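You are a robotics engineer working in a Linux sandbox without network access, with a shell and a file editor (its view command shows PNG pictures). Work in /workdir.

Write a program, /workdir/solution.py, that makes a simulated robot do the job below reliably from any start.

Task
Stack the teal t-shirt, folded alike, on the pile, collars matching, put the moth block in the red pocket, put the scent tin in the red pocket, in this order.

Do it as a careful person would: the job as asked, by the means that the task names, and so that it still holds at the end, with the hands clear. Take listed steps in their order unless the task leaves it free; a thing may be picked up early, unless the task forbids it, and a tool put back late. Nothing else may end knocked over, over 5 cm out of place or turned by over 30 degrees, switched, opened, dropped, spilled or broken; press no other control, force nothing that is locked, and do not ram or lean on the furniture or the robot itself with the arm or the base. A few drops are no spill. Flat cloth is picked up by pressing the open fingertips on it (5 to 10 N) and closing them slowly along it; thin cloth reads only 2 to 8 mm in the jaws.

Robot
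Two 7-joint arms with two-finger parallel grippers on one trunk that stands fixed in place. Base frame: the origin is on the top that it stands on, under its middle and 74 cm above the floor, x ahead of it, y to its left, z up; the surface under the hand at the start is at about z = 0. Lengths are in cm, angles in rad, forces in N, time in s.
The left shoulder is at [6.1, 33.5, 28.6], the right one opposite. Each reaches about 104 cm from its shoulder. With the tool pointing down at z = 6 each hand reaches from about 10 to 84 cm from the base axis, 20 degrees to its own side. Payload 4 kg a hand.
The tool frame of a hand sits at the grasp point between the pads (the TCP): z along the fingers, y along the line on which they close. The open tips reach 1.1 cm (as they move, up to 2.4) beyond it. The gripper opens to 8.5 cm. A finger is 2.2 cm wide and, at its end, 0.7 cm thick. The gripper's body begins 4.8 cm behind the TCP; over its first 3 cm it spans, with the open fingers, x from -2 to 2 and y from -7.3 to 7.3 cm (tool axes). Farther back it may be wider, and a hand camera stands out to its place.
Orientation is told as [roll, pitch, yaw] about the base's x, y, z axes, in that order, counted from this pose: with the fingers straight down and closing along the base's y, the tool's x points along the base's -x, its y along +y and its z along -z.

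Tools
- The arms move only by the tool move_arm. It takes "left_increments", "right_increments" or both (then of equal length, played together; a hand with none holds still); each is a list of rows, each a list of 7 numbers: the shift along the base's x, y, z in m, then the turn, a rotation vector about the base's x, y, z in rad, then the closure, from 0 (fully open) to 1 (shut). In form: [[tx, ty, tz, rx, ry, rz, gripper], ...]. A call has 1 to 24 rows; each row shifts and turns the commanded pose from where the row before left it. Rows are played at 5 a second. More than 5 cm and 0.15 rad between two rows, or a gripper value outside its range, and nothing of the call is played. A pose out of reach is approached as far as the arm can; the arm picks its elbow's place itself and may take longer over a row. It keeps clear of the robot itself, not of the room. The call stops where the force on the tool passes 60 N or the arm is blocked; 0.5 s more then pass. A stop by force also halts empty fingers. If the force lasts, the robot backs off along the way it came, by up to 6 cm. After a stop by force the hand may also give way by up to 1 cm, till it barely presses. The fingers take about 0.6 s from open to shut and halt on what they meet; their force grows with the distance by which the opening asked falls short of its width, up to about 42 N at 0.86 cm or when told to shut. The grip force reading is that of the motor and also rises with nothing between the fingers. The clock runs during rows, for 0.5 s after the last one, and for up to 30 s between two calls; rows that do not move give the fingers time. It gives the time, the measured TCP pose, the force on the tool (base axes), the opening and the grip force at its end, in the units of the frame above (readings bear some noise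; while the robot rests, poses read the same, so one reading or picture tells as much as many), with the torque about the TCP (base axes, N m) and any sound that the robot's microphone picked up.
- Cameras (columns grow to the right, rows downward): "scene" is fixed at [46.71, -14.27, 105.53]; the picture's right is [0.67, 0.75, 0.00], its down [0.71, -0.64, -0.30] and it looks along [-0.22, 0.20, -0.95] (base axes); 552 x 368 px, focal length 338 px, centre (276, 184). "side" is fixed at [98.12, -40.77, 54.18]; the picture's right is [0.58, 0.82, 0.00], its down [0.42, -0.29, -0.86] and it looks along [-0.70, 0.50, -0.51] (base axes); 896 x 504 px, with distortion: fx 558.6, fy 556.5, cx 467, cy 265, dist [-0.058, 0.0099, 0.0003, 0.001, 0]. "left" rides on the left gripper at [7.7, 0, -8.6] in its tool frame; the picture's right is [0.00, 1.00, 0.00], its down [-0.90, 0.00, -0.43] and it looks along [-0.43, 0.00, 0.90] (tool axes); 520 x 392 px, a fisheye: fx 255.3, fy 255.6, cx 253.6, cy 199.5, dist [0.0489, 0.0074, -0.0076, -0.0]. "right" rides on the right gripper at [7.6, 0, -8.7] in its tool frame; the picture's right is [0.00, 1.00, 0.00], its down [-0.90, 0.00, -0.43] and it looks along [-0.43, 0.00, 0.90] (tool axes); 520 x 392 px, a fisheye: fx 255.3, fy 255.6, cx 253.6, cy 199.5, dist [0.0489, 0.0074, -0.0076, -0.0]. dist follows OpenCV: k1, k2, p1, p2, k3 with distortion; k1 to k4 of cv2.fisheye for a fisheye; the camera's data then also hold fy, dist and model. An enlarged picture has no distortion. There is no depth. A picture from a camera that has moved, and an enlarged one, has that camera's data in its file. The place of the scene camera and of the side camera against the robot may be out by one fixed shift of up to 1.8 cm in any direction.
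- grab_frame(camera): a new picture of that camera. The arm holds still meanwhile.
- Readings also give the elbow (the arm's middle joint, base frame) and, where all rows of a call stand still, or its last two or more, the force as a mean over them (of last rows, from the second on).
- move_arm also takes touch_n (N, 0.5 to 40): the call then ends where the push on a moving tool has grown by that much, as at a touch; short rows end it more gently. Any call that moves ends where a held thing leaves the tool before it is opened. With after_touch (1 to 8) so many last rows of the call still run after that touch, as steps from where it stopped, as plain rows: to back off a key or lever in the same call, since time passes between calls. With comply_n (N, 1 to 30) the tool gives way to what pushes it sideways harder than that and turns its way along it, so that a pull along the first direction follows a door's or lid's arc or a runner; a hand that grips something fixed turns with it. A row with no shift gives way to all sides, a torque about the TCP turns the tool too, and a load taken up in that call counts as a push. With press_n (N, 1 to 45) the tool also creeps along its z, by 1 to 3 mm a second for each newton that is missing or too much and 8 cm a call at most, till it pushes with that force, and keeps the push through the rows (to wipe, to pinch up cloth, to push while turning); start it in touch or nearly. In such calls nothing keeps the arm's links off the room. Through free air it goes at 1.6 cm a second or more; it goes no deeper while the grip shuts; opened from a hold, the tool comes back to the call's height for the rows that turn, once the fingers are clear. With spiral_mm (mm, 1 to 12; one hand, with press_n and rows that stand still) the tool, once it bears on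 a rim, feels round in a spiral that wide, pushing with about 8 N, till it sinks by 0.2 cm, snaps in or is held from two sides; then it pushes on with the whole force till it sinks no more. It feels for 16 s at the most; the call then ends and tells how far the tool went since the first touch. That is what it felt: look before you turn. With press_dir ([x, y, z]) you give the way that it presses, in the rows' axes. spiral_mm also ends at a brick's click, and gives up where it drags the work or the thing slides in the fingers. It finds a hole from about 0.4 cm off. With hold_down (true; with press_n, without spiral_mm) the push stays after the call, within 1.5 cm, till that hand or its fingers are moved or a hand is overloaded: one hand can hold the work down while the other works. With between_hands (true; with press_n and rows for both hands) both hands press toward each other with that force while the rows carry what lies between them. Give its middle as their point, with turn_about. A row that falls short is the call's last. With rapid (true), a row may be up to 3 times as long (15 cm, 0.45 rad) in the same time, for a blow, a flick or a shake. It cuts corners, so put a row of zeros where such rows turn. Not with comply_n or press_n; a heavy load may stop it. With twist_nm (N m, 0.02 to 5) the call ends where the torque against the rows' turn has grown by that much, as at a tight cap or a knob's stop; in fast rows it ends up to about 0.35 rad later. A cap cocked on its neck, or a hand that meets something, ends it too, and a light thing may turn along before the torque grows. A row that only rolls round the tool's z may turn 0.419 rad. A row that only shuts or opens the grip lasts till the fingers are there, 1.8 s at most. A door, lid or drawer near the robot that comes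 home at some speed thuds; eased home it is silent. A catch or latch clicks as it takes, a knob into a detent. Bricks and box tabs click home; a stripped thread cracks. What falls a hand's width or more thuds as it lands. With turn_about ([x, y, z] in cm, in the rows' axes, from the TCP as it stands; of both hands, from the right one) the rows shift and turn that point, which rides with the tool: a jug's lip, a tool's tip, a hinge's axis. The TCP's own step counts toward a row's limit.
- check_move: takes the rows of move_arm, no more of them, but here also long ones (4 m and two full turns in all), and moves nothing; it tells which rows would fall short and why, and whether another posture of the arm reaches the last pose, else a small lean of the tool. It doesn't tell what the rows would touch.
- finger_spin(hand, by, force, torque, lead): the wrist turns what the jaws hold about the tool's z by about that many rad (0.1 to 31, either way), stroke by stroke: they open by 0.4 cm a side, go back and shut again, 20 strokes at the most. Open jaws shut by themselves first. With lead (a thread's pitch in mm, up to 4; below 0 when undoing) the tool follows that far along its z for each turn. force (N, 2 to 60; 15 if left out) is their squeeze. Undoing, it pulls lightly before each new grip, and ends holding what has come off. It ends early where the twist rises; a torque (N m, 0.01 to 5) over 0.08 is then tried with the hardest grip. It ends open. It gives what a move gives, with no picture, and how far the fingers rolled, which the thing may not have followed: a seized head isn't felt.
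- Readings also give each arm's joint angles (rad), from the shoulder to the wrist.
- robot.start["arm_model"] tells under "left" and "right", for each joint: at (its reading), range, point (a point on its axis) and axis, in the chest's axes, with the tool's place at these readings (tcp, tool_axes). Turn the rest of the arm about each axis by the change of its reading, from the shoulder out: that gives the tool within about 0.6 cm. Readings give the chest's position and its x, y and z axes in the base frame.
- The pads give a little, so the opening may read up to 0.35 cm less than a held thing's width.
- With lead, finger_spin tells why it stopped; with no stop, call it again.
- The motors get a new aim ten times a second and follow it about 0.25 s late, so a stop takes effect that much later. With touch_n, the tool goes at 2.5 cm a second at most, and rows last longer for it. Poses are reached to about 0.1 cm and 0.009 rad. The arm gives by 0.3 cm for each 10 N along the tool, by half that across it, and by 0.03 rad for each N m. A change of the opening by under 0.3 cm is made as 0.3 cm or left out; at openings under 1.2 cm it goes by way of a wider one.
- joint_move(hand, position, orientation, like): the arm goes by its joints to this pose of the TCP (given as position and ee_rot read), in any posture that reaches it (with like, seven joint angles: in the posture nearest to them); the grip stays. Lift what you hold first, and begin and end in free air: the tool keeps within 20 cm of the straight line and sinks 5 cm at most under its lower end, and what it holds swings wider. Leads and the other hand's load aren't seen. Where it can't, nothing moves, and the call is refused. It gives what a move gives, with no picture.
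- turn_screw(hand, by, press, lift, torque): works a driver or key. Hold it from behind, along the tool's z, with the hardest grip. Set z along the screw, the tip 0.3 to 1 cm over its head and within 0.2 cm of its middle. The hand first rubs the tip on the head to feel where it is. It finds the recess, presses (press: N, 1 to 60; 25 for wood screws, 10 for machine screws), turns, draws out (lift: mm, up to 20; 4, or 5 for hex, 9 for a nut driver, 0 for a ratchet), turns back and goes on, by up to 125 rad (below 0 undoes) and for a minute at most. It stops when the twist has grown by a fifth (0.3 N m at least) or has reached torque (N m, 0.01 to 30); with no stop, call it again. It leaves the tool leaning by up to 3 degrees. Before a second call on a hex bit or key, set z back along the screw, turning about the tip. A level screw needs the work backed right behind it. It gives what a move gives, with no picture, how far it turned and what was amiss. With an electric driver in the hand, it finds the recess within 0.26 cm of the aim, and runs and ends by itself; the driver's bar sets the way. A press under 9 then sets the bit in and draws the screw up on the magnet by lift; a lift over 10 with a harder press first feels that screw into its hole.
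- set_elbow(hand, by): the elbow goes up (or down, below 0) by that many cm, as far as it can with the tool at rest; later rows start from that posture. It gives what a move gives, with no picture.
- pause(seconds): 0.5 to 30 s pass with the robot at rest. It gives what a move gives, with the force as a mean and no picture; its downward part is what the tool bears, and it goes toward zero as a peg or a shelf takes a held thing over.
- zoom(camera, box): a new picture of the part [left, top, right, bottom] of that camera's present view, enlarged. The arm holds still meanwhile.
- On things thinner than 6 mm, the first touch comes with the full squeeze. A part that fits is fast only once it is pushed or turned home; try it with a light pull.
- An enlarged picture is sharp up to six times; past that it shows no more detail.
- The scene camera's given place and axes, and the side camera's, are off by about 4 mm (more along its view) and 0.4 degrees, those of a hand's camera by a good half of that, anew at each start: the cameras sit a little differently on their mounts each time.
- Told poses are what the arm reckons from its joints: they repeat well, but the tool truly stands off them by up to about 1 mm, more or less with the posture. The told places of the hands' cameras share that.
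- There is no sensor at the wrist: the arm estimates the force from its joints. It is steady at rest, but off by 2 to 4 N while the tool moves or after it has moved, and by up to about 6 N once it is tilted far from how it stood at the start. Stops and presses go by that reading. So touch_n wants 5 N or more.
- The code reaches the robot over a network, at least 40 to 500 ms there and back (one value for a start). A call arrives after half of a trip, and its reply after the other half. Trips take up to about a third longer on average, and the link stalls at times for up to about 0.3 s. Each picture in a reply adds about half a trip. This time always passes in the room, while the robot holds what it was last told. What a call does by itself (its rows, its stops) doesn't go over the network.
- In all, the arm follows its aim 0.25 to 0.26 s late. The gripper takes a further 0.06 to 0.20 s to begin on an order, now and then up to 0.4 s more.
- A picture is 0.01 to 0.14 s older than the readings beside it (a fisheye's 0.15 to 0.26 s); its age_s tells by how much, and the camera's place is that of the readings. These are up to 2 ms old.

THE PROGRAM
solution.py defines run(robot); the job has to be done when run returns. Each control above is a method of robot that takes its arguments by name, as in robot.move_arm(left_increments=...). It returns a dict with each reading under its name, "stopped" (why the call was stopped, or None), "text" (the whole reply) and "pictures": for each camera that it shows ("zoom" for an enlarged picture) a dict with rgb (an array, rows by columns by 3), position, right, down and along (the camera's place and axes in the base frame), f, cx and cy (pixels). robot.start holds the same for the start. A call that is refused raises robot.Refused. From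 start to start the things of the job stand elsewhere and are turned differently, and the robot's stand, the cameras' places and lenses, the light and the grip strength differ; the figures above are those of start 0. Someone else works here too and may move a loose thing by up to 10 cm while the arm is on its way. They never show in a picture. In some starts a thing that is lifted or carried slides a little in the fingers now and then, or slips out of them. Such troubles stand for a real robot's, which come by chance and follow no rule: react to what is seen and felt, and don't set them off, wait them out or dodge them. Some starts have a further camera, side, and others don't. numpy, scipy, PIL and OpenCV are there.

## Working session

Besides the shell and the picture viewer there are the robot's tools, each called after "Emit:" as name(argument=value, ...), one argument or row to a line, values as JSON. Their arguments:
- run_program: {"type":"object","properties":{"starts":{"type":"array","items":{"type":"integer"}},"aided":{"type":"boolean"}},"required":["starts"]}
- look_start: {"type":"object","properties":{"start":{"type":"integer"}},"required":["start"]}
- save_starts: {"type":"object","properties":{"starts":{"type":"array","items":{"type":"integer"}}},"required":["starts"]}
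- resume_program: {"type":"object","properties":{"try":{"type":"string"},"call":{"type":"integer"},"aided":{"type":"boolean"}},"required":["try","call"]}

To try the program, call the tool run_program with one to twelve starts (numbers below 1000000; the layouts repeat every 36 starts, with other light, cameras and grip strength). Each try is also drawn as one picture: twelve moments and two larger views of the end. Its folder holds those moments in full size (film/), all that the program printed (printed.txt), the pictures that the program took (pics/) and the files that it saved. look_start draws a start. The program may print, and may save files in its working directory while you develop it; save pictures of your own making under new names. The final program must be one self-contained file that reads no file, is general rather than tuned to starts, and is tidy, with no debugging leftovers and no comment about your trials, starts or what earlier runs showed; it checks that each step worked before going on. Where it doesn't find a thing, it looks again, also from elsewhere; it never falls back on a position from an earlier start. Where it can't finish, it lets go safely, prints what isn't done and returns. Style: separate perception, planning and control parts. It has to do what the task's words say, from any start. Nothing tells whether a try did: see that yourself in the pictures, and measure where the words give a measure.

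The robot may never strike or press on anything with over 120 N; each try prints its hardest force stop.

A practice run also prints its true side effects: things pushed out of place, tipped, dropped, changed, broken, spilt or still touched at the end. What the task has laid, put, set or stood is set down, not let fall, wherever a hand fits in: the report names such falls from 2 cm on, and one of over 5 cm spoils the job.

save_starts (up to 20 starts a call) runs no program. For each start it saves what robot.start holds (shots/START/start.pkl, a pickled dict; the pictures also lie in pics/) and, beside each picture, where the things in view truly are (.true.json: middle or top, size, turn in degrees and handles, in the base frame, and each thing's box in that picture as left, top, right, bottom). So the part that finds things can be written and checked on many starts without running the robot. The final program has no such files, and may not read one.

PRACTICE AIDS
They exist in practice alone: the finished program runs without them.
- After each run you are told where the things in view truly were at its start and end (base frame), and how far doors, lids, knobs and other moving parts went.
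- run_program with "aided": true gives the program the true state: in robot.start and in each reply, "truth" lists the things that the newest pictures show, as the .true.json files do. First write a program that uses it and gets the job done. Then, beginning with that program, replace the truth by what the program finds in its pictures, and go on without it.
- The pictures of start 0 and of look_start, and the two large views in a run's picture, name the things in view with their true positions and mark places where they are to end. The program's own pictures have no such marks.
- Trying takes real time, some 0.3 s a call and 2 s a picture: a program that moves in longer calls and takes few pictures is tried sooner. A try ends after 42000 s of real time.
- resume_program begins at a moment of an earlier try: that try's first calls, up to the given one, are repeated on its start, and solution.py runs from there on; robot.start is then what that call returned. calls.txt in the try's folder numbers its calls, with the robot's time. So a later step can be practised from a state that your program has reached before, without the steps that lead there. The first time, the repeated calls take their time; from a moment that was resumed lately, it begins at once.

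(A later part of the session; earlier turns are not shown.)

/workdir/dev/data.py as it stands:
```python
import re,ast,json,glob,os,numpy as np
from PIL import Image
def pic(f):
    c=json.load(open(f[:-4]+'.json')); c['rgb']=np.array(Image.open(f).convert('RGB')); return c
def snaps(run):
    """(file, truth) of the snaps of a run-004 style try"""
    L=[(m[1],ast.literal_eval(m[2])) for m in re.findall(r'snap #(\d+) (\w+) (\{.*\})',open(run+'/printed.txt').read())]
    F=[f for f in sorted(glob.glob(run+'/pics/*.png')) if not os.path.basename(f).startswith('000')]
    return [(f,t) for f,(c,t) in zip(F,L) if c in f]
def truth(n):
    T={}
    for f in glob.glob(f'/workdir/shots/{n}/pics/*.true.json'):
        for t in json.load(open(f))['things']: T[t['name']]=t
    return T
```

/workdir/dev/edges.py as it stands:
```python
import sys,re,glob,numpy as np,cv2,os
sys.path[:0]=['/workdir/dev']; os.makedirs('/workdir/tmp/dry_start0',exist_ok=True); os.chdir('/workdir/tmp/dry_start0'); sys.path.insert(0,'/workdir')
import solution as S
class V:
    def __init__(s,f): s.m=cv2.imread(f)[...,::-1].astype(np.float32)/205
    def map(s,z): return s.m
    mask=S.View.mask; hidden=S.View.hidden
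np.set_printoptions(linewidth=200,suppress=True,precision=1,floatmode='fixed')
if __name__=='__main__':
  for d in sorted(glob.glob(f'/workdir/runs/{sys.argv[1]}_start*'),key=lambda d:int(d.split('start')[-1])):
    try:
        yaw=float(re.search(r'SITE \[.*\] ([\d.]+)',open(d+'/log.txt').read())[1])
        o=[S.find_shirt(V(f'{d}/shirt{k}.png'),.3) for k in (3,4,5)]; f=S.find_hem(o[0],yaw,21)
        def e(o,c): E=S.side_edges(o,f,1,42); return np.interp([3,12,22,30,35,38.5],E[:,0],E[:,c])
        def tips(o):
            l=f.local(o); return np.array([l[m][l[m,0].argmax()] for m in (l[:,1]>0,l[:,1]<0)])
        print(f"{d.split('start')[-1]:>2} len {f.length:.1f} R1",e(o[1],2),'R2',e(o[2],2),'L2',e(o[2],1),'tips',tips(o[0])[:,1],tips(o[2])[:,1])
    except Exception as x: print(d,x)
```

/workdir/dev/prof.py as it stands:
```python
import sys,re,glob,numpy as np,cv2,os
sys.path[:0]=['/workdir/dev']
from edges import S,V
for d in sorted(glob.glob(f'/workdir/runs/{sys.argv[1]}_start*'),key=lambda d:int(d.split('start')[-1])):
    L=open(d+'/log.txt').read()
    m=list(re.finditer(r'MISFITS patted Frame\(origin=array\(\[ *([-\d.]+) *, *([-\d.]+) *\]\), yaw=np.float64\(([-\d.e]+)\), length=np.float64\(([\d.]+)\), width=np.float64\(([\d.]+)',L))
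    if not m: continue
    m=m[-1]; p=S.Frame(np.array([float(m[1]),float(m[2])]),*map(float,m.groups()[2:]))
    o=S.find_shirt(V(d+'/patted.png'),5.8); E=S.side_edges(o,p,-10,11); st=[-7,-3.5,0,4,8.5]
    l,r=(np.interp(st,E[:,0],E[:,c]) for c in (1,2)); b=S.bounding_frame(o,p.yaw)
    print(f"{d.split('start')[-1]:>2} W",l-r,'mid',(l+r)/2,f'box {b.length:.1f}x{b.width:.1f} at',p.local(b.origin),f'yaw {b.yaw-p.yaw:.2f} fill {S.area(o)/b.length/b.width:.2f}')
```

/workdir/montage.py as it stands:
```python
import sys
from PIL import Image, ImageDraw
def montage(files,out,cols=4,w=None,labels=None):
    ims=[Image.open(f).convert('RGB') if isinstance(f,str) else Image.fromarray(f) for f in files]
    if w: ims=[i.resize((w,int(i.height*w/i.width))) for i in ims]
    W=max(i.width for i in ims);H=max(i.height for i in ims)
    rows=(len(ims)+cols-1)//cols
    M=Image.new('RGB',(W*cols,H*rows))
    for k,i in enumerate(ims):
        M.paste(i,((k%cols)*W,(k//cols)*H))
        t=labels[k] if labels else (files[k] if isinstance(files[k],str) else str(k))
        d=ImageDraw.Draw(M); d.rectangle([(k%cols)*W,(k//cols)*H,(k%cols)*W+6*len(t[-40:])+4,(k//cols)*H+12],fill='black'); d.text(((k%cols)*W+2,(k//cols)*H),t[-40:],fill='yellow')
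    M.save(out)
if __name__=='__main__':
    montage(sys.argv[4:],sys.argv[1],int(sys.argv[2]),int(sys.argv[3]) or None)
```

View /workdir/tmp/m1.png

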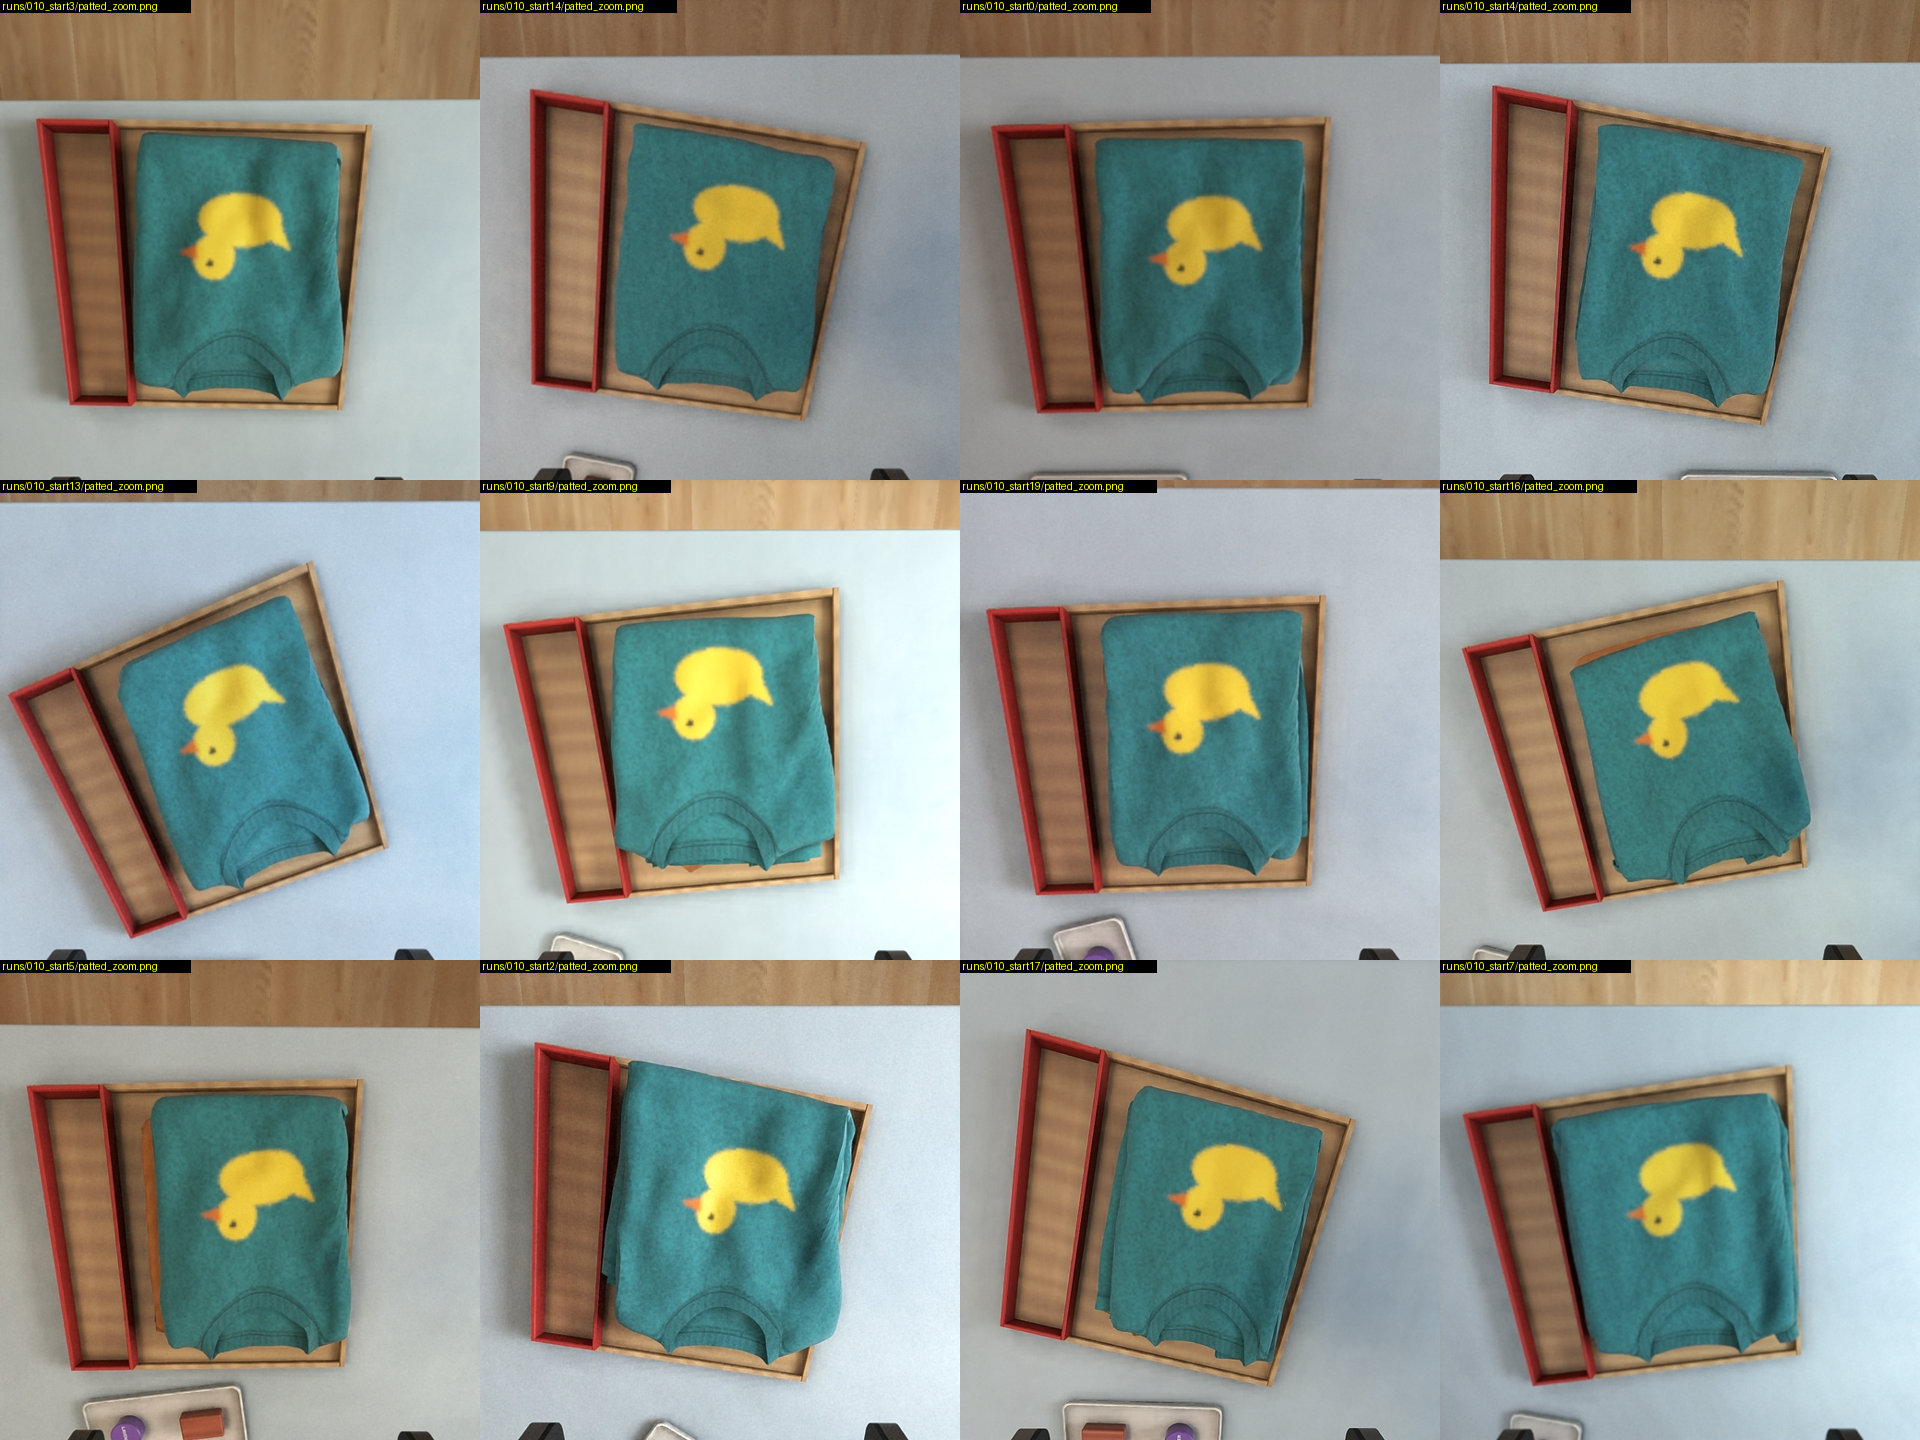

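```bash
cd /workdir; sed -i 's/length=np.float64\\((\[\\d.\]+)\\), width=np.float64\\((\[\\d.\]+)/length=([\\d.]+), width=([\\d.]+)/' dev/true.py dev/prof.py; python3 dev/true.py 010 | grep patt | cut -c1-200; python3 dev/prof.py 010; grep -H "MISFITS patted" runs/010_start*/log.txt | sed 's/runs.010_start//; s/.log.txt.*(array/ /; s/np.float64//g'
```

```text
  0 patt [[-10.3, -7.9], [-10.3, 9.7], [10.7, -8.6], [11.3, 8.8]] W 17.6 17.4 neck [-10.8, 1.0] lowz 5.2 | pile err [-0.1, 0.5] -0.02 22.9 18.9 tab 22.6x17.5 0.37 0.3 0.67 0.59
  2 patt [[-7.3, -12.5], [-9.3, 9.5], [11.9, -8.5], [12.3, 9.9]] W 22.0 18.5 neck [-10.4, -1.2] lowz 4.4 | pile err [0.4, 0.6] -0.0 22.9 18.9 tab 22.8x18.9 0.28 0.24 0.72 0.64
  3 patt [[-9.0, -9.5], [-9.8, 10.6], [10.9, -7.6], [11.6, 8.4]] W 20.1 16.0 neck [-10.7, 1.1] lowz 5.3 | pile err [-0.3, 0.6] 0.0 22.9 18.9 tab 22.2x18.0 0.36 0.32 0.68 0.79
  4 patt [[-9.4, -9.8], [-10.5, 8.4], [11.2, -8.6], [10.8, 8.5]] W 18.1 17.1 neck [-10.6, -0.2] lowz 5.3 | pile err [0.1, -0.4] -0.0 22.9 18.9 tab 21.9x16.8 0.35 0.29 0.7 0.77
  5 patt [[-9.5, -10.4], [-9.7, 7.3], [10.4, -9.6], [11.5, 6.4]] W 17.7 16.0 neck [-10.5, -1.8] lowz 5.2 | pile err [-0.2, -0.7] -0.02 22.9 18.9 tab 21.8x17.2 0.39 0.33 0.72 0.75
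  7 patt [[-10.6, -10.2], [-9.3, 9.9], [9.7, -9.4], [10.6, 9.9]] W 20.1 19.4 neck [-10.5, 0.3] lowz 5.3 | pile err [-0.1, 0.2] -0.01 22.9 18.9 tab 22.0x19.2 0.29 0.26 0.8 0.45
  9 patt [[-10.3, -8.7], [-6.8, 11.6], [10.7, -8.5], [11.8, 7.8]] W 20.3 16.3 neck [-9.1, 2.2] lowz 5.2 | pile err [0.2, 0.3] -0.01 22.9 18.9 tab 21.1x17.9 0.32 0.22 0.65 0.65
 13 patt [[-8.9, -9.3], [-9.7, 9.1], [10.7, -8.1], [10.3, 7.6]] W 18.4 15.7 neck [-10.5, -0.2] lowz 5.1 | pile err [0.1, 0.3] -0.01 22.9 18.9 tab 21.3x16.9 0.33 0.18 0.41 0.67
 14 patt [[-9.0, -9.2], [-9.7, 8.9], [10.3, -8.5], [11.2, 8.7]] W 18.2 17.2 neck [-10.3, 0.1] lowz 5.2 | pile err [0.0, 0.0] -0.0 22.9 18.9 tab 21.5x17.0 0.31 0.28 0.65 0.71
 16 patt [[-9.2, -10.2], [-11.0, 8.3], [10.7, -8.0], [9.3, 8.5]] W 18.5 16.5 neck [-10.4, -2.4] lowz 4.9 | pile err [-0.1, 0.1] -0.01 22.9 18.9 tab 19.6x17.1 0.56 0.68
 16 patt [[-7.7, -8.9], [-10.8, 10.5], [11.2, -8.4], [11.0, 9.0]] W 19.3 17.4 neck [6.1, 3.4] lowz 3.5 | pile err [-0.1, 0.1] -0.02 22.9 18.9 tab 22.8x17.0 0.56 0.68 0.72 0.76
 17 patt [[-9.9, -9.7], [-8.7, 8.6], [10.9, -8.0], [10.8, 7.4]] W 18.2 15.4 neck [-9.7, -2.3] lowz 4.9 | pile err [-0.1, 0.2] -0.01 22.9 18.9 tab 21.0x16.6 0.24 0.24 0.72 0.72
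 19 patt [[-9.6, -8.4], [-9.3, 8.8], [10.9, -8.7], [11.5, 7.5]] W 17.2 16.2 neck [-10.1, 0.3] lowz 5.1 | pile err [0.3, -0.2] -0.02 22.9 18.9 tab 21.9x16.7 0.73 0.73
 0 W [18.8 18.8 18.0 17.8 17.2] mid [0.1 0.1 0.3 0.1 0.2] box 22.4x19.0 at [-0.1  0.2] yaw -0.01 fill 0.90
 2 W [20.9 22.2 21.1 19.5 19.5] mid [-1.5 -0.9 -0.4 -0.4 -0.1] box 23.6x22.5 at [ 0.7 -1.0] yaw -0.01 fill 0.84
 3 W [19.8 19.2 18.2 17.6 16.8] mid [0.3 0.2 0.4 0.6 0.4] box 22.2x19.8 at [0.3 0.2] yaw -0.01 fill 0.87
 4 W [18.8 18.5 17.7 17.0 16.7] mid [-0.3 -0.2  0.0  0.2  0.3] box 22.4x19.0 at [ 0.3 -0.2] yaw -0.00 fill 0.88
 5 W [17.6 17.4 16.8 16.4 16.2] mid [-1.3 -1.2 -1.0 -0.9 -0.9] box 22.2x17.8 at [ 0.2 -1.3] yaw -0.02 fill 0.90
 7 W [20.0 19.9 19.6 19.6 19.2] mid [-0.1  0.0  0.0 -0.1 -0.0] box 21.8x20.3 at [ 0.2 -0.2] yaw -0.01 fill 0.91
 9 W [20.7 20.3 19.7 18.3 16.9] mid [ 0.5  0.1  0.1  0.3 -0.1] box 21.6x20.6 at [ 0.7 -0.2] yaw -0.09 fill 0.86
13 W [18.6 18.4 17.7 16.9 16.4] mid [-0.5 -0.4 -0.3 -0.3 -0.1] box 21.9x18.7 at [ 0.1 -0.6] yaw -0.01 fill 0.88
14 W [18.6 18.6 17.8 17.2 17.2] mid [-0.1 -0.0  0.3  0.4  0.4] box 21.8x18.8 at [0.4 0.1] yaw 0.02 fill 0.89
16 W [19.2 18.7 18.0 17.1 16.3] mid [-1.4 -1.2 -0.8 -0.5 -0.1] box 21.0x19.4 at [-0.6 -0.5] yaw 0.12 fill 0.86
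17 W [17.6 17.5 17.5 17.0 16.1] mid [-0.5 -0.2 -0.3 -0.1 -0.0] box 21.4x17.9 at [ 0.3 -0.2] yaw 0.03 fill 0.91
19 W [18.6 18.4 18.0 17.4 16.2] mid [-0.3 -0.3 -0.5 -0.5 -0.2] box 22.0x18.6 at [ 0.6 -0.6] yaw -0.03 fill 0.90
0 ([ 0. , -0.2,  0. ,  0.3]), 386, None)
13 ([-0.4, -0.4,  0.4, -0.6]), 364, None)
14 ([-0.9, -0.2,  0.1,  0. ]), 367, None)
16 ([ 0. , -1. ,  1.7, -1.3]), 354, None)
16 ([ 0.1,  0.1, -0.1,  0.8]), 346, 'it is not square')
17 ([-1.1, -0.3,  0.1, -0.8]), 350, None)
19 ([-0.9,  0.3,  0.3, -0.4]), 372, None)
2 ([-0.4,  1.2,  2.8,  0.9]), 447, 'its edges do not match those of the pile')
3 ([-0.6, -0. ,  0.3,  0.8]), 385, None)
4 ([-0.4,  0.1,  0.3, -0.1]), 378, None)
5 ([-0.7,  0.1,  0.7, -1.7]), 357, None)
7 ([-0.5, -0.3,  0.9,  0.6]), 407, None)
9 ([-1. ,  0.1,  0.7,  1.5]), 388, None)
```

```bash
cd /workdir; cat > dev/steps.py <<'E'
import sys,re,glob,ast
for d in sorted(glob.glob(f'/workdir/runs/{sys.argv[1]}_start*'),key=lambda d:int(d.split('start')[-1])):
    out=[]; T=None; cur=None; t=0
    for l in open(d+'/log.txt'):
        m=re.match(r'#(\d+) \[(\d+)s\] (\S+)',l)
        if m:
            t=int(m[2])
            for w in('take_off_pile','fetch','shake_out','lay_flat','turn_over','fold_side','double','transfer','take_packet','put_shirt_down'):
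                if w in m[3].split('<') and not cur: cur=w; out[-1:]=[(out[-1] if out else '')+w[:5]]
        if "'teal t-shirt': {" in l: T=ast.literal_eval(l[l.index("{'teal"):])['teal t-shirt']
        if l.startswith('SHIRT'): out.append(f"{l.split()[1]}:{int(T['lies_open']*100) if T else ''}%"); cur=None
    print(d.split('start')[-1],' '.join(out),t)
E
python3 dev/steps.py 010; grep -n -B3 -A3 "!" runs/010_start5/log.txt | sed 's/np.float64//g' | cut -c1-330 | head -60
```

```text
0 1:20%shake 2:64%lay_f 3:94%fold_ 4:70%fold_ 5:49%doubl 6:27%trans 7:22%fetch 8:44%fetch 9:35%shake 10:56%shake 11:75%lay_f 12:93%turn_ 13:79%lay_f 14:76%lay_f 15:76%lay_f 16:76%lay_f 17:73%lay_f 18:74%lay_f 19:74%lay_f 20:89%fold_ 21:64%fetch 22:46%fetch 11507
2 1:21%shake 2:63%lay_f 3:93%fold_ 4:71%fold_ 5:51%doubl 6:28%trans 7:23%fetch 8:38%fetch 9:39%shake 10:34%shake 11:36%shake 12:36%shake 13:36%shake 14:36%shake 15:36%shake 16:40%fetch 17:41%fetch 18:40%shake 11619
3 1:21%shake 2:62%lay_f 3:95%fold_ 4:72%fold_ 5:50%doubl 6:28%trans 7:28%fetch 8:39%fetch 9:36%shake 10:45%shake 11:77%lay_f 12:80%fold_ 13:68%lay_f 14:93%turn_ 15:90%lay_f 16:94%fold_ 17:71%fold_ 18:50%doubl 19:28%trans 11514
4 1:21%shake 2:63%lay_f 3:93%fold_ 4:71%fold_ 5:48%doubl 6:26%trans 7:23%fetch 8:28%fetch 9:35%shake 10:48%shake 11:35%lay_f 12:57%lay_f 13:59%shake 14:83%lay_f 15:83%lay_f 16:81%fetch 11581
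5 1:20%shake 2:62%lay_f 3:93%fold_ 4:67%fold_ 5:45%doubl 6:45%doubl 7:46%doubl 8:46%doubl 9:46%fetch 10:37%fetch 11:43%shake 12:59%shake 13:75%lay_f 14:94%fold_ 15:70%fold_ 16:48%doubl 17:26%trans 18:24%fetch 19:35%fetch 20:38%shake 21:55%shake 11555
7 1:21%shake 2:64%lay_f 3:95%fold_ 4:73%fold_ 5:52%doubl 6:28%trans 7:24%fetch 8:42%fetch 9:39%shake 10:43%shake 11:44%shake 12:84%fetch 13:32%fetch 14:34%shake 15:37%lay_f 11555
9 1:21%shake 2:62%lay_f 3:95%fold_ 4:71%fold_ 5:50%doubl 6:26%trans 7:22%fetch 8:41%fetch 9:39%shake 10:52%shake 11:39%shake 12:82%fetch 13:39%fetch 14:35%shake 15:45%shake 16:47%shake 17:47%shake 11516
13 1:21%shake 2:64%lay_f 3:93%fold_ 4:70%fold_ 5:48%doubl 6:25%trans 7:31%fetch 8:31%fetch 9:41%fetch 10:32%shake 11:38%shake 12:42%shake 13:30%fetch 14:37%fetch 15:46%shake 11542
14 1:21%shake 2:64%lay_f 3:94%fold_ 4:70%fold_ 5:49%doubl 6:26%trans 7:24%fetch 8:40%fetch 9:38%shake 10:45%shake 11:82%lay_f 12:78%shake 13:69%lay_f 14:92%turn_ 15:76%fetch 16:44%fetch 17:34%shake 18:60%shake 19:60%shake 11512
16 1:21%shake 2:64%lay_f 3:96%fold_ 4:74%fold_ 5:49%doubl 6:25%trans 7:23%fetch 8:34%fetch 9:45%shake 10:52%lay_f 11:85%fold_ 12:66%fold_ 13:44%doubl 14:25%trans 15:25%trans 10912
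17 1:21%shake 2:63%lay_f 3:95%fold_ 4:68%fold_ 5:46%doubl 6:25%trans 7:22%fetch 8:35%fetch 9:36%shake 10:52%shake 11:90%lay_f 12:83%lay_f 13:81%shake 14:88%lay_f 15:87%lay_f 11593
19 1:21%shake 2:64%lay_f 3:94%fold_ 4:70%fold_ 5:48%doubl 6:26%trans 7:25%fetch 8:41%fetch 9:34%shake 10:41%shake 11:44%shake 12:44%shake 13:44%shake 14:44%shake 15:44%shake 16:44%shake 17:44%shake 7947
91-#76 joint_move ['swing', 'take_cloth', 'double'] REFUSED it found no way there; nothing moved
92-#77 [2133s] swing<take_cloth<double move_arm real 19 sim 6.8   | r [63.8 7.8 16.4] w 4.17 g 0.0 F [-0.9 -3.0 0.0] q [0.4 1.3 -1.5 0.5 1.4 1.7 -2.8]
93-#78 [2136s] take_cloth<double<fold_and_stack move_arm real 4 sim 1.3   | l [61.4 17.0 15.6] w 7.08 g 0.2 F [-2.2 2.4 0.7] q [0.3 0.8 0.0 1.2 -0.0 1.2 -2.7] | r [63.7 7.9 15.6] w 4.17 g 0.1 F [-0.9 -2.5 0.7] q [0.4 1.3 -1.5 0.6 1.4 1.7 -2.8]
94:    ! left hand out of reach, approached as far as the arm can: row 1 (row 1: the arm would meet the other arm; short by 1.9 cm and 0.0 rad)
95:    ! right hand out of reach, approached as far as the arm can: row 1 (row 1: the arm would meet the other arm; short by 1.9 cm and 0.017 rad)
96-#79 [2138s] look<take_cloth<double grab_frame real 2 {'camera': 'left'} {'teal t-shirt': {'centre': [44.0, 6.5, 0.9], 'corners': [[20.5, 8.1, 1.3], [24.9, -8.6, 1.1], [65.8, 6.9, 1.4], [61.8, 18.3, 0.6]], 'top_z': 4.4, 'own_corners': [[23.5, -2.5, 2.2], [22.7, 2.1, 1.9], [52.5, 7.4, 3.3], [52.3, 9.5, 1.8]], 'lies_open': 0.45,
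97-#80 [2140s] look<take_cloth<double grab_frame real 2 {'camera': 'right'} {'teal t-shirt': {'centre': [44.0, 6.5, 0.9], 'corners': [[20.5, 8.1, 1.3], [24.9, -8.6, 1.1], [65.8, 6.9, 1.4], [61.8, 18.3, 0.6]], 'top_z': 4.4, 'own_corners': [[23.5, -2.5, 2.2], [22.7, 2.1, 1.9], [52.5, 7.4, 3.3], [52.3, 9.5, 1.8]], 'lies_open': 0.45
98-#81 [2144s] pinch<take_cloth<double move_arm real 4 sim 1.6   | l [61.2 16.8 15.4] w 4.2 g 0.1 F [-2.0 -0.1 1.2] q [0.3 0.8 0.0 1.2 -0.0 1.2 -2.7] | r [63.7 8.0 11.6] w 4.17 g 0.0 F [-0.3 0.6 0.5] q [0.4 1.4 -1.4 0.6 1.4 1.6 -2.8]
99:    ! left hand out of reach, approached as far as the arm can: row 1 (row 1: the arm would meet the other arm; short by 3.8 cm and 0.0 rad)
100-#82 [2147s] let_go<put_shirt_down<fold_and_stack move_arm real 3 sim 1.3   | l [61.2 16.8 15.4] w 5.73 g 0.0 F [-1.9 -0.1 1.2] q [0.3 0.8 0.0 1.2 -0.0 1.2 -2.7] | r [63.7 8.0 11.6] w 5.67 g 0.1 F [-0.3 0.5 0.6] q [0.4 1.4 -1.4 0.6 1.4 1.6 -2.8]
101-#83 [2149s] rise<let_go<put_shirt_down move_arm real 2 sim 0.9   | l [61.3 16.8 16.9] w 5.73 g 0.0 F [-2.0 0.2 -1.0] q [0.3 0.7 0.1 1.2 -0.0 1.2 -2.7] | r [63.7 8.0 12.9] w 5.67 g 0.1 F [-0.2 0.8 0.3] q [0.4 1.3 -1.4 0.5 1.4 1.7 -2.8]
102:    ! right hand out of reach, approached as far as the arm can: row 1 (row 1: the arm would meet the other arm; short by 2.1 cm and 0.017 rad)
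103-#84 [2151s] rise<look_down<see_shirt move_arm real 2 sim 0.8   | r [63.6 8.0 13.4] w 5.67 g 0.1 F [0.4 -0.9 -2.8] q [0.4 1.3 -1.4 0.5 1.4 1.7 -2.8]
104:    ! right hand out of reach, approached as far as the arm can: row 1 (row 1: the arm would meet the other arm; short by 0.8 cm and 0.0 rad)
105-#85 [2173s] swing<park<look_down joint_move real 23 sim 9.3   | r [32.7 -36.0 38.4] w 5.67 g 0.0 F [-0.3 -0.5 0.5] q [-0.3 -0.2 -0.1 1.8 -0.0 1.4 0.2]
106-#86 [2177s] look_down<see_shirt<_see_shirt move_arm real 4 sim 1.2   | l [61.3 16.8 17.8] w 8.52 g 0.1 F [-0.9 -1.3 -0.4] q [0.3 0.7 0.1 1.2 -0.0 1.2 -2.7]
107-#87 [2195s] swing<look_down<see_shirt joint_move real 18 sim 6.6   | l [37.1 5.1 46.4] w 8.52 g 0.0 F [-1.7 0.0 0.2] q [1.0 0.2 0.3 1.1 0.0 1.7 -0.7]
--
115-#92 joint_move ['swing', 'take_cloth', 'double'] REFUSED it found no way there; nothing moved
116-#93 [2238s] swing<take_cloth<double move_arm real 18 sim 6.1   | r [63.8 7.7 16.4] w 4.29 g 0.0 F [-0.9 -1.6 1.0] q [0.4 1.2 -1.1 0.5 1.0 1.6 -2.7]
117-#94 [2242s] take_cloth<double<fold_and_stack move_arm real 4 sim 1.3   | l [61.6 16.9 15.6] w 7.11 g 0.1 F [-0.7 2.9 -0.4] q [0.5 0.8 0.5 1.2 -0.4 1.2 -2.5] | r [63.8 7.8 15.6] w 4.29 g 0.0 F [-2.4 -1.3 0.0] q [0.4 1.2 -1.1 0.5 1.0 1.6 -2.7]
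118:    ! left hand out of reach, approached as far as the arm can: row 1 (row 1: the arm would meet the other arm; short by 1.9 cm and 0.0 rad)
119:    ! right hand out of reach, approached as far as the arm can: row 1 (row 1: the arm would meet the other arm; short by 1.9 cm and 0.017 rad)
120-#95 [2244s] look<take_cloth<double grab_frame real 2 {'camera': 'left'} {'teal t-shirt': {'centre': [44.0, 6.5, 0.9], 'corners': [[20.5, 8.1, 1.3], [24.9, -8.6, 1.1], [65.8, 6.9, 1.4], [61.8, 18.3, 0.6]], 'top_z': 4.4, 'own_corners': [[23.5, -2.5, 2.2], [22.7, 2.1, 1.9], [52.5, 7.4, 3.3], [52.3, 9.5, 1.8]], 'lies_open': 0.45
121-#96 [2246s] look<take_cloth<double grab_frame real 2 {'camera': 'right'} {'teal t-shirt': {'centre': [44.0, 6.5, 0.9], 'corners': [[20.5, 8.1, 1.3], [24.9, -8.6, 1.1], [65.8, 6.9, 1.4], [61.8, 18.3, 0.6]], 'top_z': 4.4, 'own_corners': [[23.5, -2.5, 2.2], [22.7, 2.1, 1.9], [52.5, 7.4, 3.3], [52.3, 9.5, 1.8]], 'lies_open': 0.4
122-#97 [2251s] pinch<take_cloth<double move_arm real 5 sim 1.6   | l [61.5 17.0 15.3] w 4.2 g 0.1 F [-0.1 3.5 0.3] q [0.5 0.8 0.5 1.2 -0.4 1.2 -2.5] | r [63.9 7.8 11.6] w 4.29 g 0.0 F [-2.6 -2.5 1.4] q [0.4 1.3 -1.0 0.6 1.0 1.5 -2.7]
123:    ! left hand out of reach, approached as far as the arm can: row 1 (row 1: the arm would meet the other arm; short by 3.8 cm and 0.0 rad)
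124-#98 [2290s] let_go<put_shirt_down<fold_and_stack move_arm real 39 sim 3.8   | r [63.8 7.9 3.4] w 4.29 g 0.0 F [0.1 1.6 2.0] q [0.4 1.4 -1.0 0.6 1.0 1.4 -2.8]
125-#99 [2335s] let_go<put_shirt_down<fold_and_stack move_arm real 46 sim 1.4   | l [61.5 16.9 15.4] w 5.73 g 0.1 F [-2.1 0.5 -0.4] q [0.5 0.8 0.5 1.2 -0.4 1.2 -2.5] | r [63.8 7.9 3.4] w 5.79 g 0.1 F [0.3 1.5 2.1] q [0.4 1.4 -1.0 0.6 1.0 1.4 -2.8]
126-#100 [2386s] rise<let_go<put_shirt_down move_arm real 50 sim 1.4   | l [61.5 17.0 18.4] w 5.73 g 0.1 F [-2.8 1.2 -1.1] q [0.5 0.8 0.5 1.2 -0.4 1.3 -2.5] | r [63.8 7.8 18.6] w 5.79 g 0.1 F [-0.3 -2.8 0.6] q [0.4 1.2 -1.1 0.5 1.0 1.6 -2.7]
--
137-#108 joint_move ['swing', 'take_cloth', 'double'] REFUSED it found no way there; nothing moved
138-#109 [2488s] swing<take_cloth<double move_arm real 22 sim 6.3   | r [63.8 7.8 16.4] w 4.29 g 0.2 F [-1.9 -1.4 0.0] q [0.4 1.2 -1.2 0.5 1.1 1.6 -2.8]
139-#110 [2493s] take_cloth<double<fold_and_stack move_arm real 5 sim 1.3   | l [61.6 17.0 15.6] w 7.11 g 0.0 F [-0.4 2.6 0.3] q [0.5 0.8 0.5 1.2 -0.4 1.2 -2.5] | r [63.8 7.9 15.6] w 4.29 g 0.0 F [-1.6 -1.5 -0.2] q [0.4 1.2 -1.2 0.6 1.1 1.6 -2.8]
140:    ! left hand out of reach, approached as far as the arm can: row 1 (row 1: the arm would meet the other arm; short by 1.9 cm and 0.0 rad)
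141:    ! right hand out of reach, approached as far as the arm can: row 1 (row 1: the arm would meet the other arm; short by 1.9 cm and 0.017 rad)
142-#111 [2495s] look<take_cloth<double grab_frame real 2 {'camera': 'left'} {'teal t-shirt': {'centre': [44.0, 6.5, 0.9], 'corners': [[20.5, 8.1, 1.3], [24.9, -8.6, 1.1], [65.8, 6.7, 1.3], [61.8, 18.3, 0.6]], 'top_z': 4.4, 'own_corners': [[23.5, -2.5, 2.2], [22.7, 2.1, 1.9], [52.6, 7.4, 3.3], [52.3, 9.5, 1.8]], 'lies_open': 0.4
143-#112 [2497s] look<take_cloth<double grab_frame real 2 {'camera': 'right'} {'teal t-shirt': {'centre': [44.0, 6.5, 0.9], 'corners': [[20.5, 8.1, 1.3], [24.9, -8.6, 1.1], [65.8, 6.7, 1.3], [61.8, 18.3, 0.6]], 'top_z': 4.4, 'own_corners': [[23.5, -2.5, 2.2], [22.7, 2.1, 1.9], [52.6, 7.4, 3.3], [52.3, 9.5, 1.8]], 'lies_open': 0.
144-#113 [2502s] pinch<take_cloth<double move_arm real 6 sim 1.6   | l [61.5 16.9 15.6] w 4.2 g 0.0 F [-2.0 0.1 -0.2] q [0.5 0.8 0.5 1.2 -0.4 1.2 -2.5] | r [63.8 8.0 11.6] w 4.23 g 0.2 F [-1.4 -0.5 1.6] q [0.4 1.3 -1.2 0.5 1.1 1.6 -2.8]
145:    ! left hand out of reach, approached as far as the arm can: row 1 (row 1: the arm would meet the other arm; short by 4.1 cm and 0.0 rad)
146-#114 [2507s] let_go<put_shirt_down<fold_and_stack move_arm real 5 sim 1.3   | l [61.4 16.9 15.6] w 5.73 g 0.1 F [-2.1 0.1 -0.1] q [0.5 0.8 0.5 1.2 -0.4 1.2 -2.5] | r [63.8 8.0 11.6] w 5.76 g 0.1 F [-1.0 0.7 0.9] q [0.4 1.3 -1.2 0.5 1.1 1.6 -2.8]
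147-#115 [2510s] rise<let_go<put_shirt_down move_arm real 3 sim 0.8   | l [61.4 16.9 17.0] w 5.73 g 0.0 F [-2.5 -0.4 -0.5] q [0.5 0.8 0.5 1.2 -0.4 1.2 -2.5] | r [63.7 8.0 12.8] w 5.76 g 0.1 F [-0.5 1.6 1.4] q [0.4 1.3 -1.2 0.5 1.1 1.6 -2.8]
148:    ! right hand out of reach, approached as far as the arm can: row 1 (row 1: the arm would meet the other arm; short by 2.1 cm and 0.017 rad)
149-#116 [2513s] rise<look_down<see_shirt move_arm real 3 sim 0.8   | r [63.8 7.9 13.5] w 5.76 g 0.1 F [0.1 -0.5 -2.2] q [0.4 1.3 -1.2 0.5 1.1 1.6 -2.7]
150:    ! right hand out of reach, approached as far as the arm can: row 1 (row 1: the arm would meet the other arm; short by 0.8 cm and 0.0 rad)
151-#117 [2544s] swing<park<look_down joint_move real 31 sim 9.2   | r [32.7 -36.0 38.4] w 5.76 g 0.1 F [-0.1 0.9 0.4] q [-0.3 -0.2 -0.2 1.8 -0.1 1.4 0.2]
152-#118 [2548s] look_down<see_shirt<_see_shirt move_arm real 5 sim 1.3   | l [61.5 16.9 18.0] w 8.52 g 0.1 F [0.2 -0.8 -0.7] q [0.5 0.8 0.5 1.2 -0.4 1.3 -2.5]
153-#119 [2571s] swing<look_down<see_shirt joint_move real 22 sim 6.0   | l [37.2 5.1 46.4] w 8.52 g 0.0 F [-0.4 -0.9 -1.5] q [1.0 0.2 0.3 1.1 0.0 1.7 -0.7]
--
161-#124 joint_move ['swing', 'take_cloth', 'double'] REFUSED it found no way there; nothing moved
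162-#125 [2618s] swing<take_cloth<double move_arm real 18 sim 5.1   | r [63.8 7.6 16.3] w 4.35 g 0.0 F [-0.1 -0.9 1.5] q [0.5 1.1 -0.7 0.5 0.6 1.5 -2.7]
163-#126 [2628s] take_cloth<double<fold_and_stack move_arm real 10 sim 2.7   | l [61.3 16.9 15.6] w 7.11 g 0.0 F [-0.1 2.1 -1.6] q [0.3 0.8 0.1 1.2 -0.1 1.2 -2.7] | r [63.9 7.7 13.8] w 4.35 g 0.2 F [-1.4 -0.9 1.1] q [0.4 1.3 -1.3 0.6 1.2 1.6 -2.8]
164:    ! left hand out of reach, approached as far as the arm can: row 1 (row 1: the arm would meet the other arm; short by 1.9 cm and 0.0 rad)
165-#127 [2630s] look<take_cloth<double grab_frame real 2 {'camera': 'left'} {'teal t-shirt': {'centre': [44.0, 6.5, 0.9], 'corners': [[20.5, 8.1, 1.3], [24.9, -8.6, 1.1], [65.8, 6.7, 1.3], [61.8, 18.3, 0.6]], 'top_z': 4.4, 'own_corners': [[23.5, -2.5, 2.2], [22.7, 2.1, 1.9], [52.6, 7.4, 3.3], [52.3, 9.5, 1.8]], 'lies_open': 0.4
166-#128 [2632s] look<take_cloth<double grab_frame real 2 {'camera': 'right'} {'teal t-shirt': {'centre': [44.0, 6.5, 0.9], 'corners': [[20.5, 8.1, 1.3], [24.9, -8.6, 1.1], [65.8, 6.7, 1.3], [61.8, 18.3, 0.6]], 'top_z': 4.4, 'own_corners': [[23.5, -2.5, 2.2], [22.7, 2.1, 1.9], [52.6, 7.4, 3.3], [52.3, 9.5, 1.8]], 'lies_open': 0.
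167-#129 [2638s] pinch<take_cloth<double move_arm real 6 sim 1.7   | l [61.2 16.9 15.1] w 4.23 g 0.1 F [-0.4 0.1 0.4] q [0.3 0.8 0.1 1.2 -0.1 1.1 -2.7] | r [63.8 7.8 10.3] w 4.35 g 0.1 F [0.3 1.0 0.7] q [0.4 1.3 -1.3 0.5 1.2 1.6 -2.8]
168:    ! left hand out of reach, approached as far as the arm can: row 1 (row 1: the arm would meet the other arm; short by 3.5 cm and 0.0 rad)
169-#130 [2706s] let_go<put_shirt_down<fold_and_stack move_arm real 68 sim 3.9   | r [63.8 7.8 3.4] w 4.08 g 0.0 F [-0.1 1.6 -0.1] q [0.4 1.4 -1.3 0.6 1.3 1.5 -2.8]
170-#131 [2764s] let_go<put_shirt_down<fold_and_stack move_arm real 58 sim 1.7   | l [61.2 16.9 15.1] w 5.73 g 0.1 F [-0.3 -0.2 0.3] q [0.3 0.8 0.0 1.2 -0.0 1.1 -2.7] | r [63.8 7.8 3.4] w 5.55 g 0.0 F [-0.1 1.4 -0.1] q [0.4 1.4 -1.3 0.6 1.3 1.5 -2.8]
171-#132 [2787s] rise<let_go<put_shirt_down move_arm real 23 sim 1.4   | l [61.2 16.8 18.4] w 5.73 g 0.1 F [-1.4 -0.3 -0.3] q [0.3 0.7 0.1 1.2 -0.0 1.2 -2.7] | r [63.7 7.7 18.5] w 5.55 g 0.0 F [-0.2 0.0 0.9] q [0.4 1.2 -1.3 0.5 1.2 1.7 -2.8]
```

```bash
cd /workdir; for s in 0 2 9 14 19; do echo "=== $s"; grep -E "^SHIRT|^    !|REFUSED|STOP" runs/010_start$s/log.txt | sed 's/np.float64//g; s/out of reach, approached as far as the arm can//' | awk '/^SHIRT/{k=$2; next} {print k": "substr($0,1,170)}' | head -14; done
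```

```text
=== 0
2: #29 joint_move ['swing', 'take_cloth', 'lay_flat'] REFUSED it found no way there; nothing moved
6: #133 [4160s] fetch<take_off_pile<fold_and_stack move_arm real 76 sim 4.6 STOP stopped in row 3 (right hand): the force on the tool changed by as much as was asked; the co
6:     ! stopped in row 3 (right hand): the force on the tool changed by as much as was asked; the commanded pose now lies on the row's line, as far along as the tool got
13: #254 [8282s] let_go<put_shirt_down<fold_and_stack move_arm real 45 sim 1.4 STOP stopped in row 1 (right hand): the force on the tool changed by as much as was asked; the 
13:     ! stopped in row 1 (right hand): the force on the tool changed by as much as was asked; the commanded pose now lies on the row's line, as far along as the tool got
14: #267 [8438s] let_go<put_shirt_down<fold_and_stack move_arm real 29 sim 1.1 STOP stopped in row 1 (right hand): the force on the tool changed by as much as was asked; the 
14:     ! stopped in row 1 (right hand): the force on the tool changed by as much as was asked; the commanded pose now lies on the row's line, as far along as the tool got
15: #280 [8610s] let_go<put_shirt_down<fold_and_stack move_arm real 31 sim 1.2 STOP stopped in row 1 (right hand): the force on the tool changed by as much as was asked; the 
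15:     ! stopped in row 1 (right hand): the force on the tool changed by as much as was asked; the commanded pose now lies on the row's line, as far along as the tool got
16: #293 [8775s] let_go<put_shirt_down<fold_and_stack move_arm real 32 sim 1.3 STOP stopped in row 1 (right hand): the force on the tool changed by as much as was asked; the 
16:     ! stopped in row 1 (right hand): the force on the tool changed by as much as was asked; the commanded pose now lies on the row's line, as far along as the tool got
17: #306 [8988s] let_go<put_shirt_down<fold_and_stack move_arm real 52 sim 1.2 STOP stopped in row 1 (right hand): the force on the tool changed by as much as was asked; the 
17:     ! stopped in row 1 (right hand): the force on the tool changed by as much as was asked; the commanded pose now lies on the row's line, as far along as the tool got
18: #319 [9252s] let_go<put_shirt_down<fold_and_stack move_arm real 50 sim 1.2 STOP stopped in row 1 (right hand): the force on the tool changed by as much as was asked; the 
=== 2
2: #29 joint_move ['swing', 'take_cloth', 'lay_flat'] REFUSED it found no way there; nothing moved
5:     ! left hand : row 17 (row 17: the arm would meet the other arm; short by 1.2 cm and 0.052 rad)
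6: #133 [4485s] fetch<take_off_pile<fold_and_stack move_arm real 68 sim 4.6 STOP stopped in row 3 (right hand): the force on the tool changed by as much as was asked; the co
6:     ! stopped in row 3 (right hand): the force on the tool changed by as much as was asked; the commanded pose now lies on the row's line, as far along as the tool got
11:     ! right hand : row 4 (row 4: the arm would meet the other arm; short by 3.7 cm and 0.0 rad)
11:     ! right hand : row 2 (row 2: the arm would meet the other arm; short by 2.8 cm and 0.0 rad)
12:     ! right hand : row 4 (row 4: the arm would meet the other arm; short by 4.0 cm and 0.0 rad)
12:     ! right hand : row 3 (row 3: the arm would meet the other arm; short by 3.0 cm and 0.0 rad)
12:     ! left hand : row 1 (row 1: the arm would meet the other arm; short by 0.7 cm and 0.0 rad)
12:     ! left hand : row 1 (row 1: the arm would meet the other arm; short by 3.2 cm and 0.0 rad)
12:     ! right hand : row 1 (row 1: the arm would meet the other arm; short by 1.9 cm and 0.0 rad)
13:     ! right hand : row 4 (row 4: the arm would meet the other arm; short by 4.0 cm and 0.0 rad)
13:     ! right hand : row 2 (row 2: the arm would meet the other arm; short by 0.9 cm and 0.0 rad)
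14:     ! right hand : row 4 (row 4: the arm would meet the other arm; short by 3.9 cm and 0.0 rad)
=== 9
6: #129 [4362s] fetch<take_off_pile<fold_and_stack move_arm real 73 sim 4.8 STOP stopped in row 3 (right hand): the force on the tool changed by as much as was asked; the co
6:     ! stopped in row 3 (right hand): the force on the tool changed by as much as was asked; the commanded pose now lies on the row's line, as far along as the tool got
11: #215 joint_move ['swing', 'take_cloth', 'shake_out'] REFUSED it found no way there; nothing moved
11:     ! right hand : row 8 (row 8: the arm would meet the other arm; short by 2.3 cm and 0.035 rad)
16:     ! right hand : row 4 (row 4: the arm would meet the other arm; short by 4.0 cm and 0.0 rad)
16:     ! right hand : row 2 (row 2: the arm would meet the other arm; short by 3.0 cm and 0.0 rad)
16:     ! left hand : row 2 (row 2: the arm would meet the other arm; short by 2.0 cm and 0.0 rad)
16:     ! right hand : row 2 (row 2: the arm would meet the other arm; short by 1.0 cm and 0.0 rad)
16:     ! left hand : row 1 (row 1: the arm would meet the other arm; short by 2.0 cm and 0.0 rad)
=== 14
5:     ! the right wrist leant on something, up to 4 N
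6: #129 [4168s] fetch<take_off_pile<fold_and_stack move_arm real 77 sim 4.6 STOP stopped in row 3 (right hand): the force on the tool changed by as much as was asked; the co
6:     ! stopped in row 3 (right hand): the force on the tool changed by as much as was asked; the commanded pose now lies on the row's line, as far along as the tool got
18:     ! right hand : row 4 (row 4: the arm would meet the other arm; short by 3.9 cm and 0.0 rad)
18:     ! right hand : row 2 (row 2: the arm would meet the other arm; short by 2.6 cm and 0.0 rad)
18:     ! left hand : row 1 (row 1: the arm would meet the other arm; short by 2.2 cm and 0.0 rad)
18:     ! right hand : row 1 (row 1: the arm would meet the other arm; short by 1.1 cm and 0.0 rad)
=== 19
2: #29 joint_move ['swing', 'take_cloth', 'lay_flat'] REFUSED it found no way there; nothing moved
5:     ! left hand : row 17 (row 17: the arm would meet the other arm; short by 2.1 cm and 0.07 rad)
6: #133 [4213s] fetch<take_off_pile<fold_and_stack move_arm real 77 sim 4.6 STOP stopped in row 3 (right hand): the force on the tool changed by as much as was asked; the co
6:     ! stopped in row 3 (right hand): the force on the tool changed by as much as was asked; the commanded pose now lies on the row's line, as far along as the tool got
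11: #219 joint_move ['swing', 'take_cloth', 'shake_out'] REFUSED it found no way there; nothing moved
11:     ! right hand : row 3 (row 3: the arm would meet the other arm; short by 4.0 cm and 0.0 rad)
11:     ! right hand : row 1 (row 1: the arm would meet the other arm; short by 3.7 cm and 0.017 rad)
11:     ! left hand : row 1 (row 1: the arm would meet the other arm; short by 1.3 cm and 0.0 rad)
12: #232 joint_move ['swing', 'take_cloth', 'shake_out'] REFUSED it found no way there; nothing moved
12:     ! right hand : row 3 (row 3: the arm would meet the other arm; short by 4.0 cm and 0.0 rad)
12:     ! left hand : row 1 (row 1: the arm would meet the other arm; short by 2.0 cm and 0.0 rad)
12:     ! right hand : row 1 (row 1: the arm would meet the other arm; short by 2.6 cm and 0.0 rad)
12:     ! the right wrist leant on something, up to 9 N
12:     ! right hand : row 1 (row 1: the arm would meet the other arm; short by 2.4 cm and 0.0 rad)
```

```bash
cd /workdir; python3 montage.py tmp/m1.png 4 480 $(for k in $(seq 7 22); do echo runs/010_start0/shirt$k.png; done); grep -E "^SHIRT|moth block" runs/010_start0/log.txt | sed -E "s/.*('moth block': \{[^}]*\}).*/\1/; s/^(SHIRT [0-9]+).*/\1/" | uniq | tr '\n' ' '
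```

```text
'moth block': {'centre': [25.6, -16.8, 1.5], 'yaw': -180.0} SHIRT 1 'moth block': {'centre': [25.6, -16.8, 1.5], 'yaw': -180.0} SHIRT 2 'moth block': {'centre': [25.6, -16.8, 1.5], 'yaw': -180.0} SHIRT 3 'moth block': {'centre': [25.6, -16.8, 1.5], 'yaw': -180.0} SHIRT 4 'moth block': {'centre': [25.6, -16.8, 1.5], 'yaw': -180.0} SHIRT 5 'moth block': {'centre': [25.6, -16.8, 1.5], 'yaw': -180.0} SHIRT 6 'moth block': {'centre': [25.6, -16.8, 1.5], 'yaw': -180.0} SHIRT 7 'moth block': {'centre': [25.6, -16.8, 1.5], 'yaw': -180.0} SHIRT 8 'moth block': {'centre': [25.6, -16.8, 1.5], 'yaw': -180.0} SHIRT 9 'moth block': {'centre': [25.6, -16.8, 1.5], 'yaw': -180.0} SHIRT 10 'moth block': {'centre': [25.6, -16.8, 1.5], 'yaw': -180.0} SHIRT 11 'moth block': {'centre': [25.6, -16.8, 1.5], 'yaw': -180.0} SHIRT 12 'moth block': {'centre': [25.6, -16.8, 1.5], 'yaw': -180.0} SHIRT 13 'moth block': {'centre': [25.6, -16.8, 1.5], 'yaw': -180.0} SHIRT 14 'moth block': {'centre': [25.6, -16.8, 1.5], 'yaw': -180.0} SHIRT 15 'moth block': {'centre': [25.6, -16.8, 1.5], 'yaw': -180.0} SHIRT 16 'moth block': {'centre': [25.6, -16.8, 1.5], 'yaw': -180.0} SHIRT 17 'moth block': {'centre': [25.6, -16.8, 1.5], 'yaw': -180.0} SHIRT 18 'moth block': {'centre': [25.6, -16.8, 1.5], 'yaw': -180.0} SHIRT 19 'moth block': {'centre': [25.6, -16.8, 1.5], 'yaw': -180.0} 'moth block': {'centre': [25.0, -11.3, 1.5], 'yaw': -161.0} SHIRT 20 'moth block': {'centre': [25.0, -11.3, 1.5], 'yaw': -161.0} SHIRT 21 'moth block': {'centre': [25.0, -11.3, 1.5], 'yaw': -161.0} SHIRT 22 
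```

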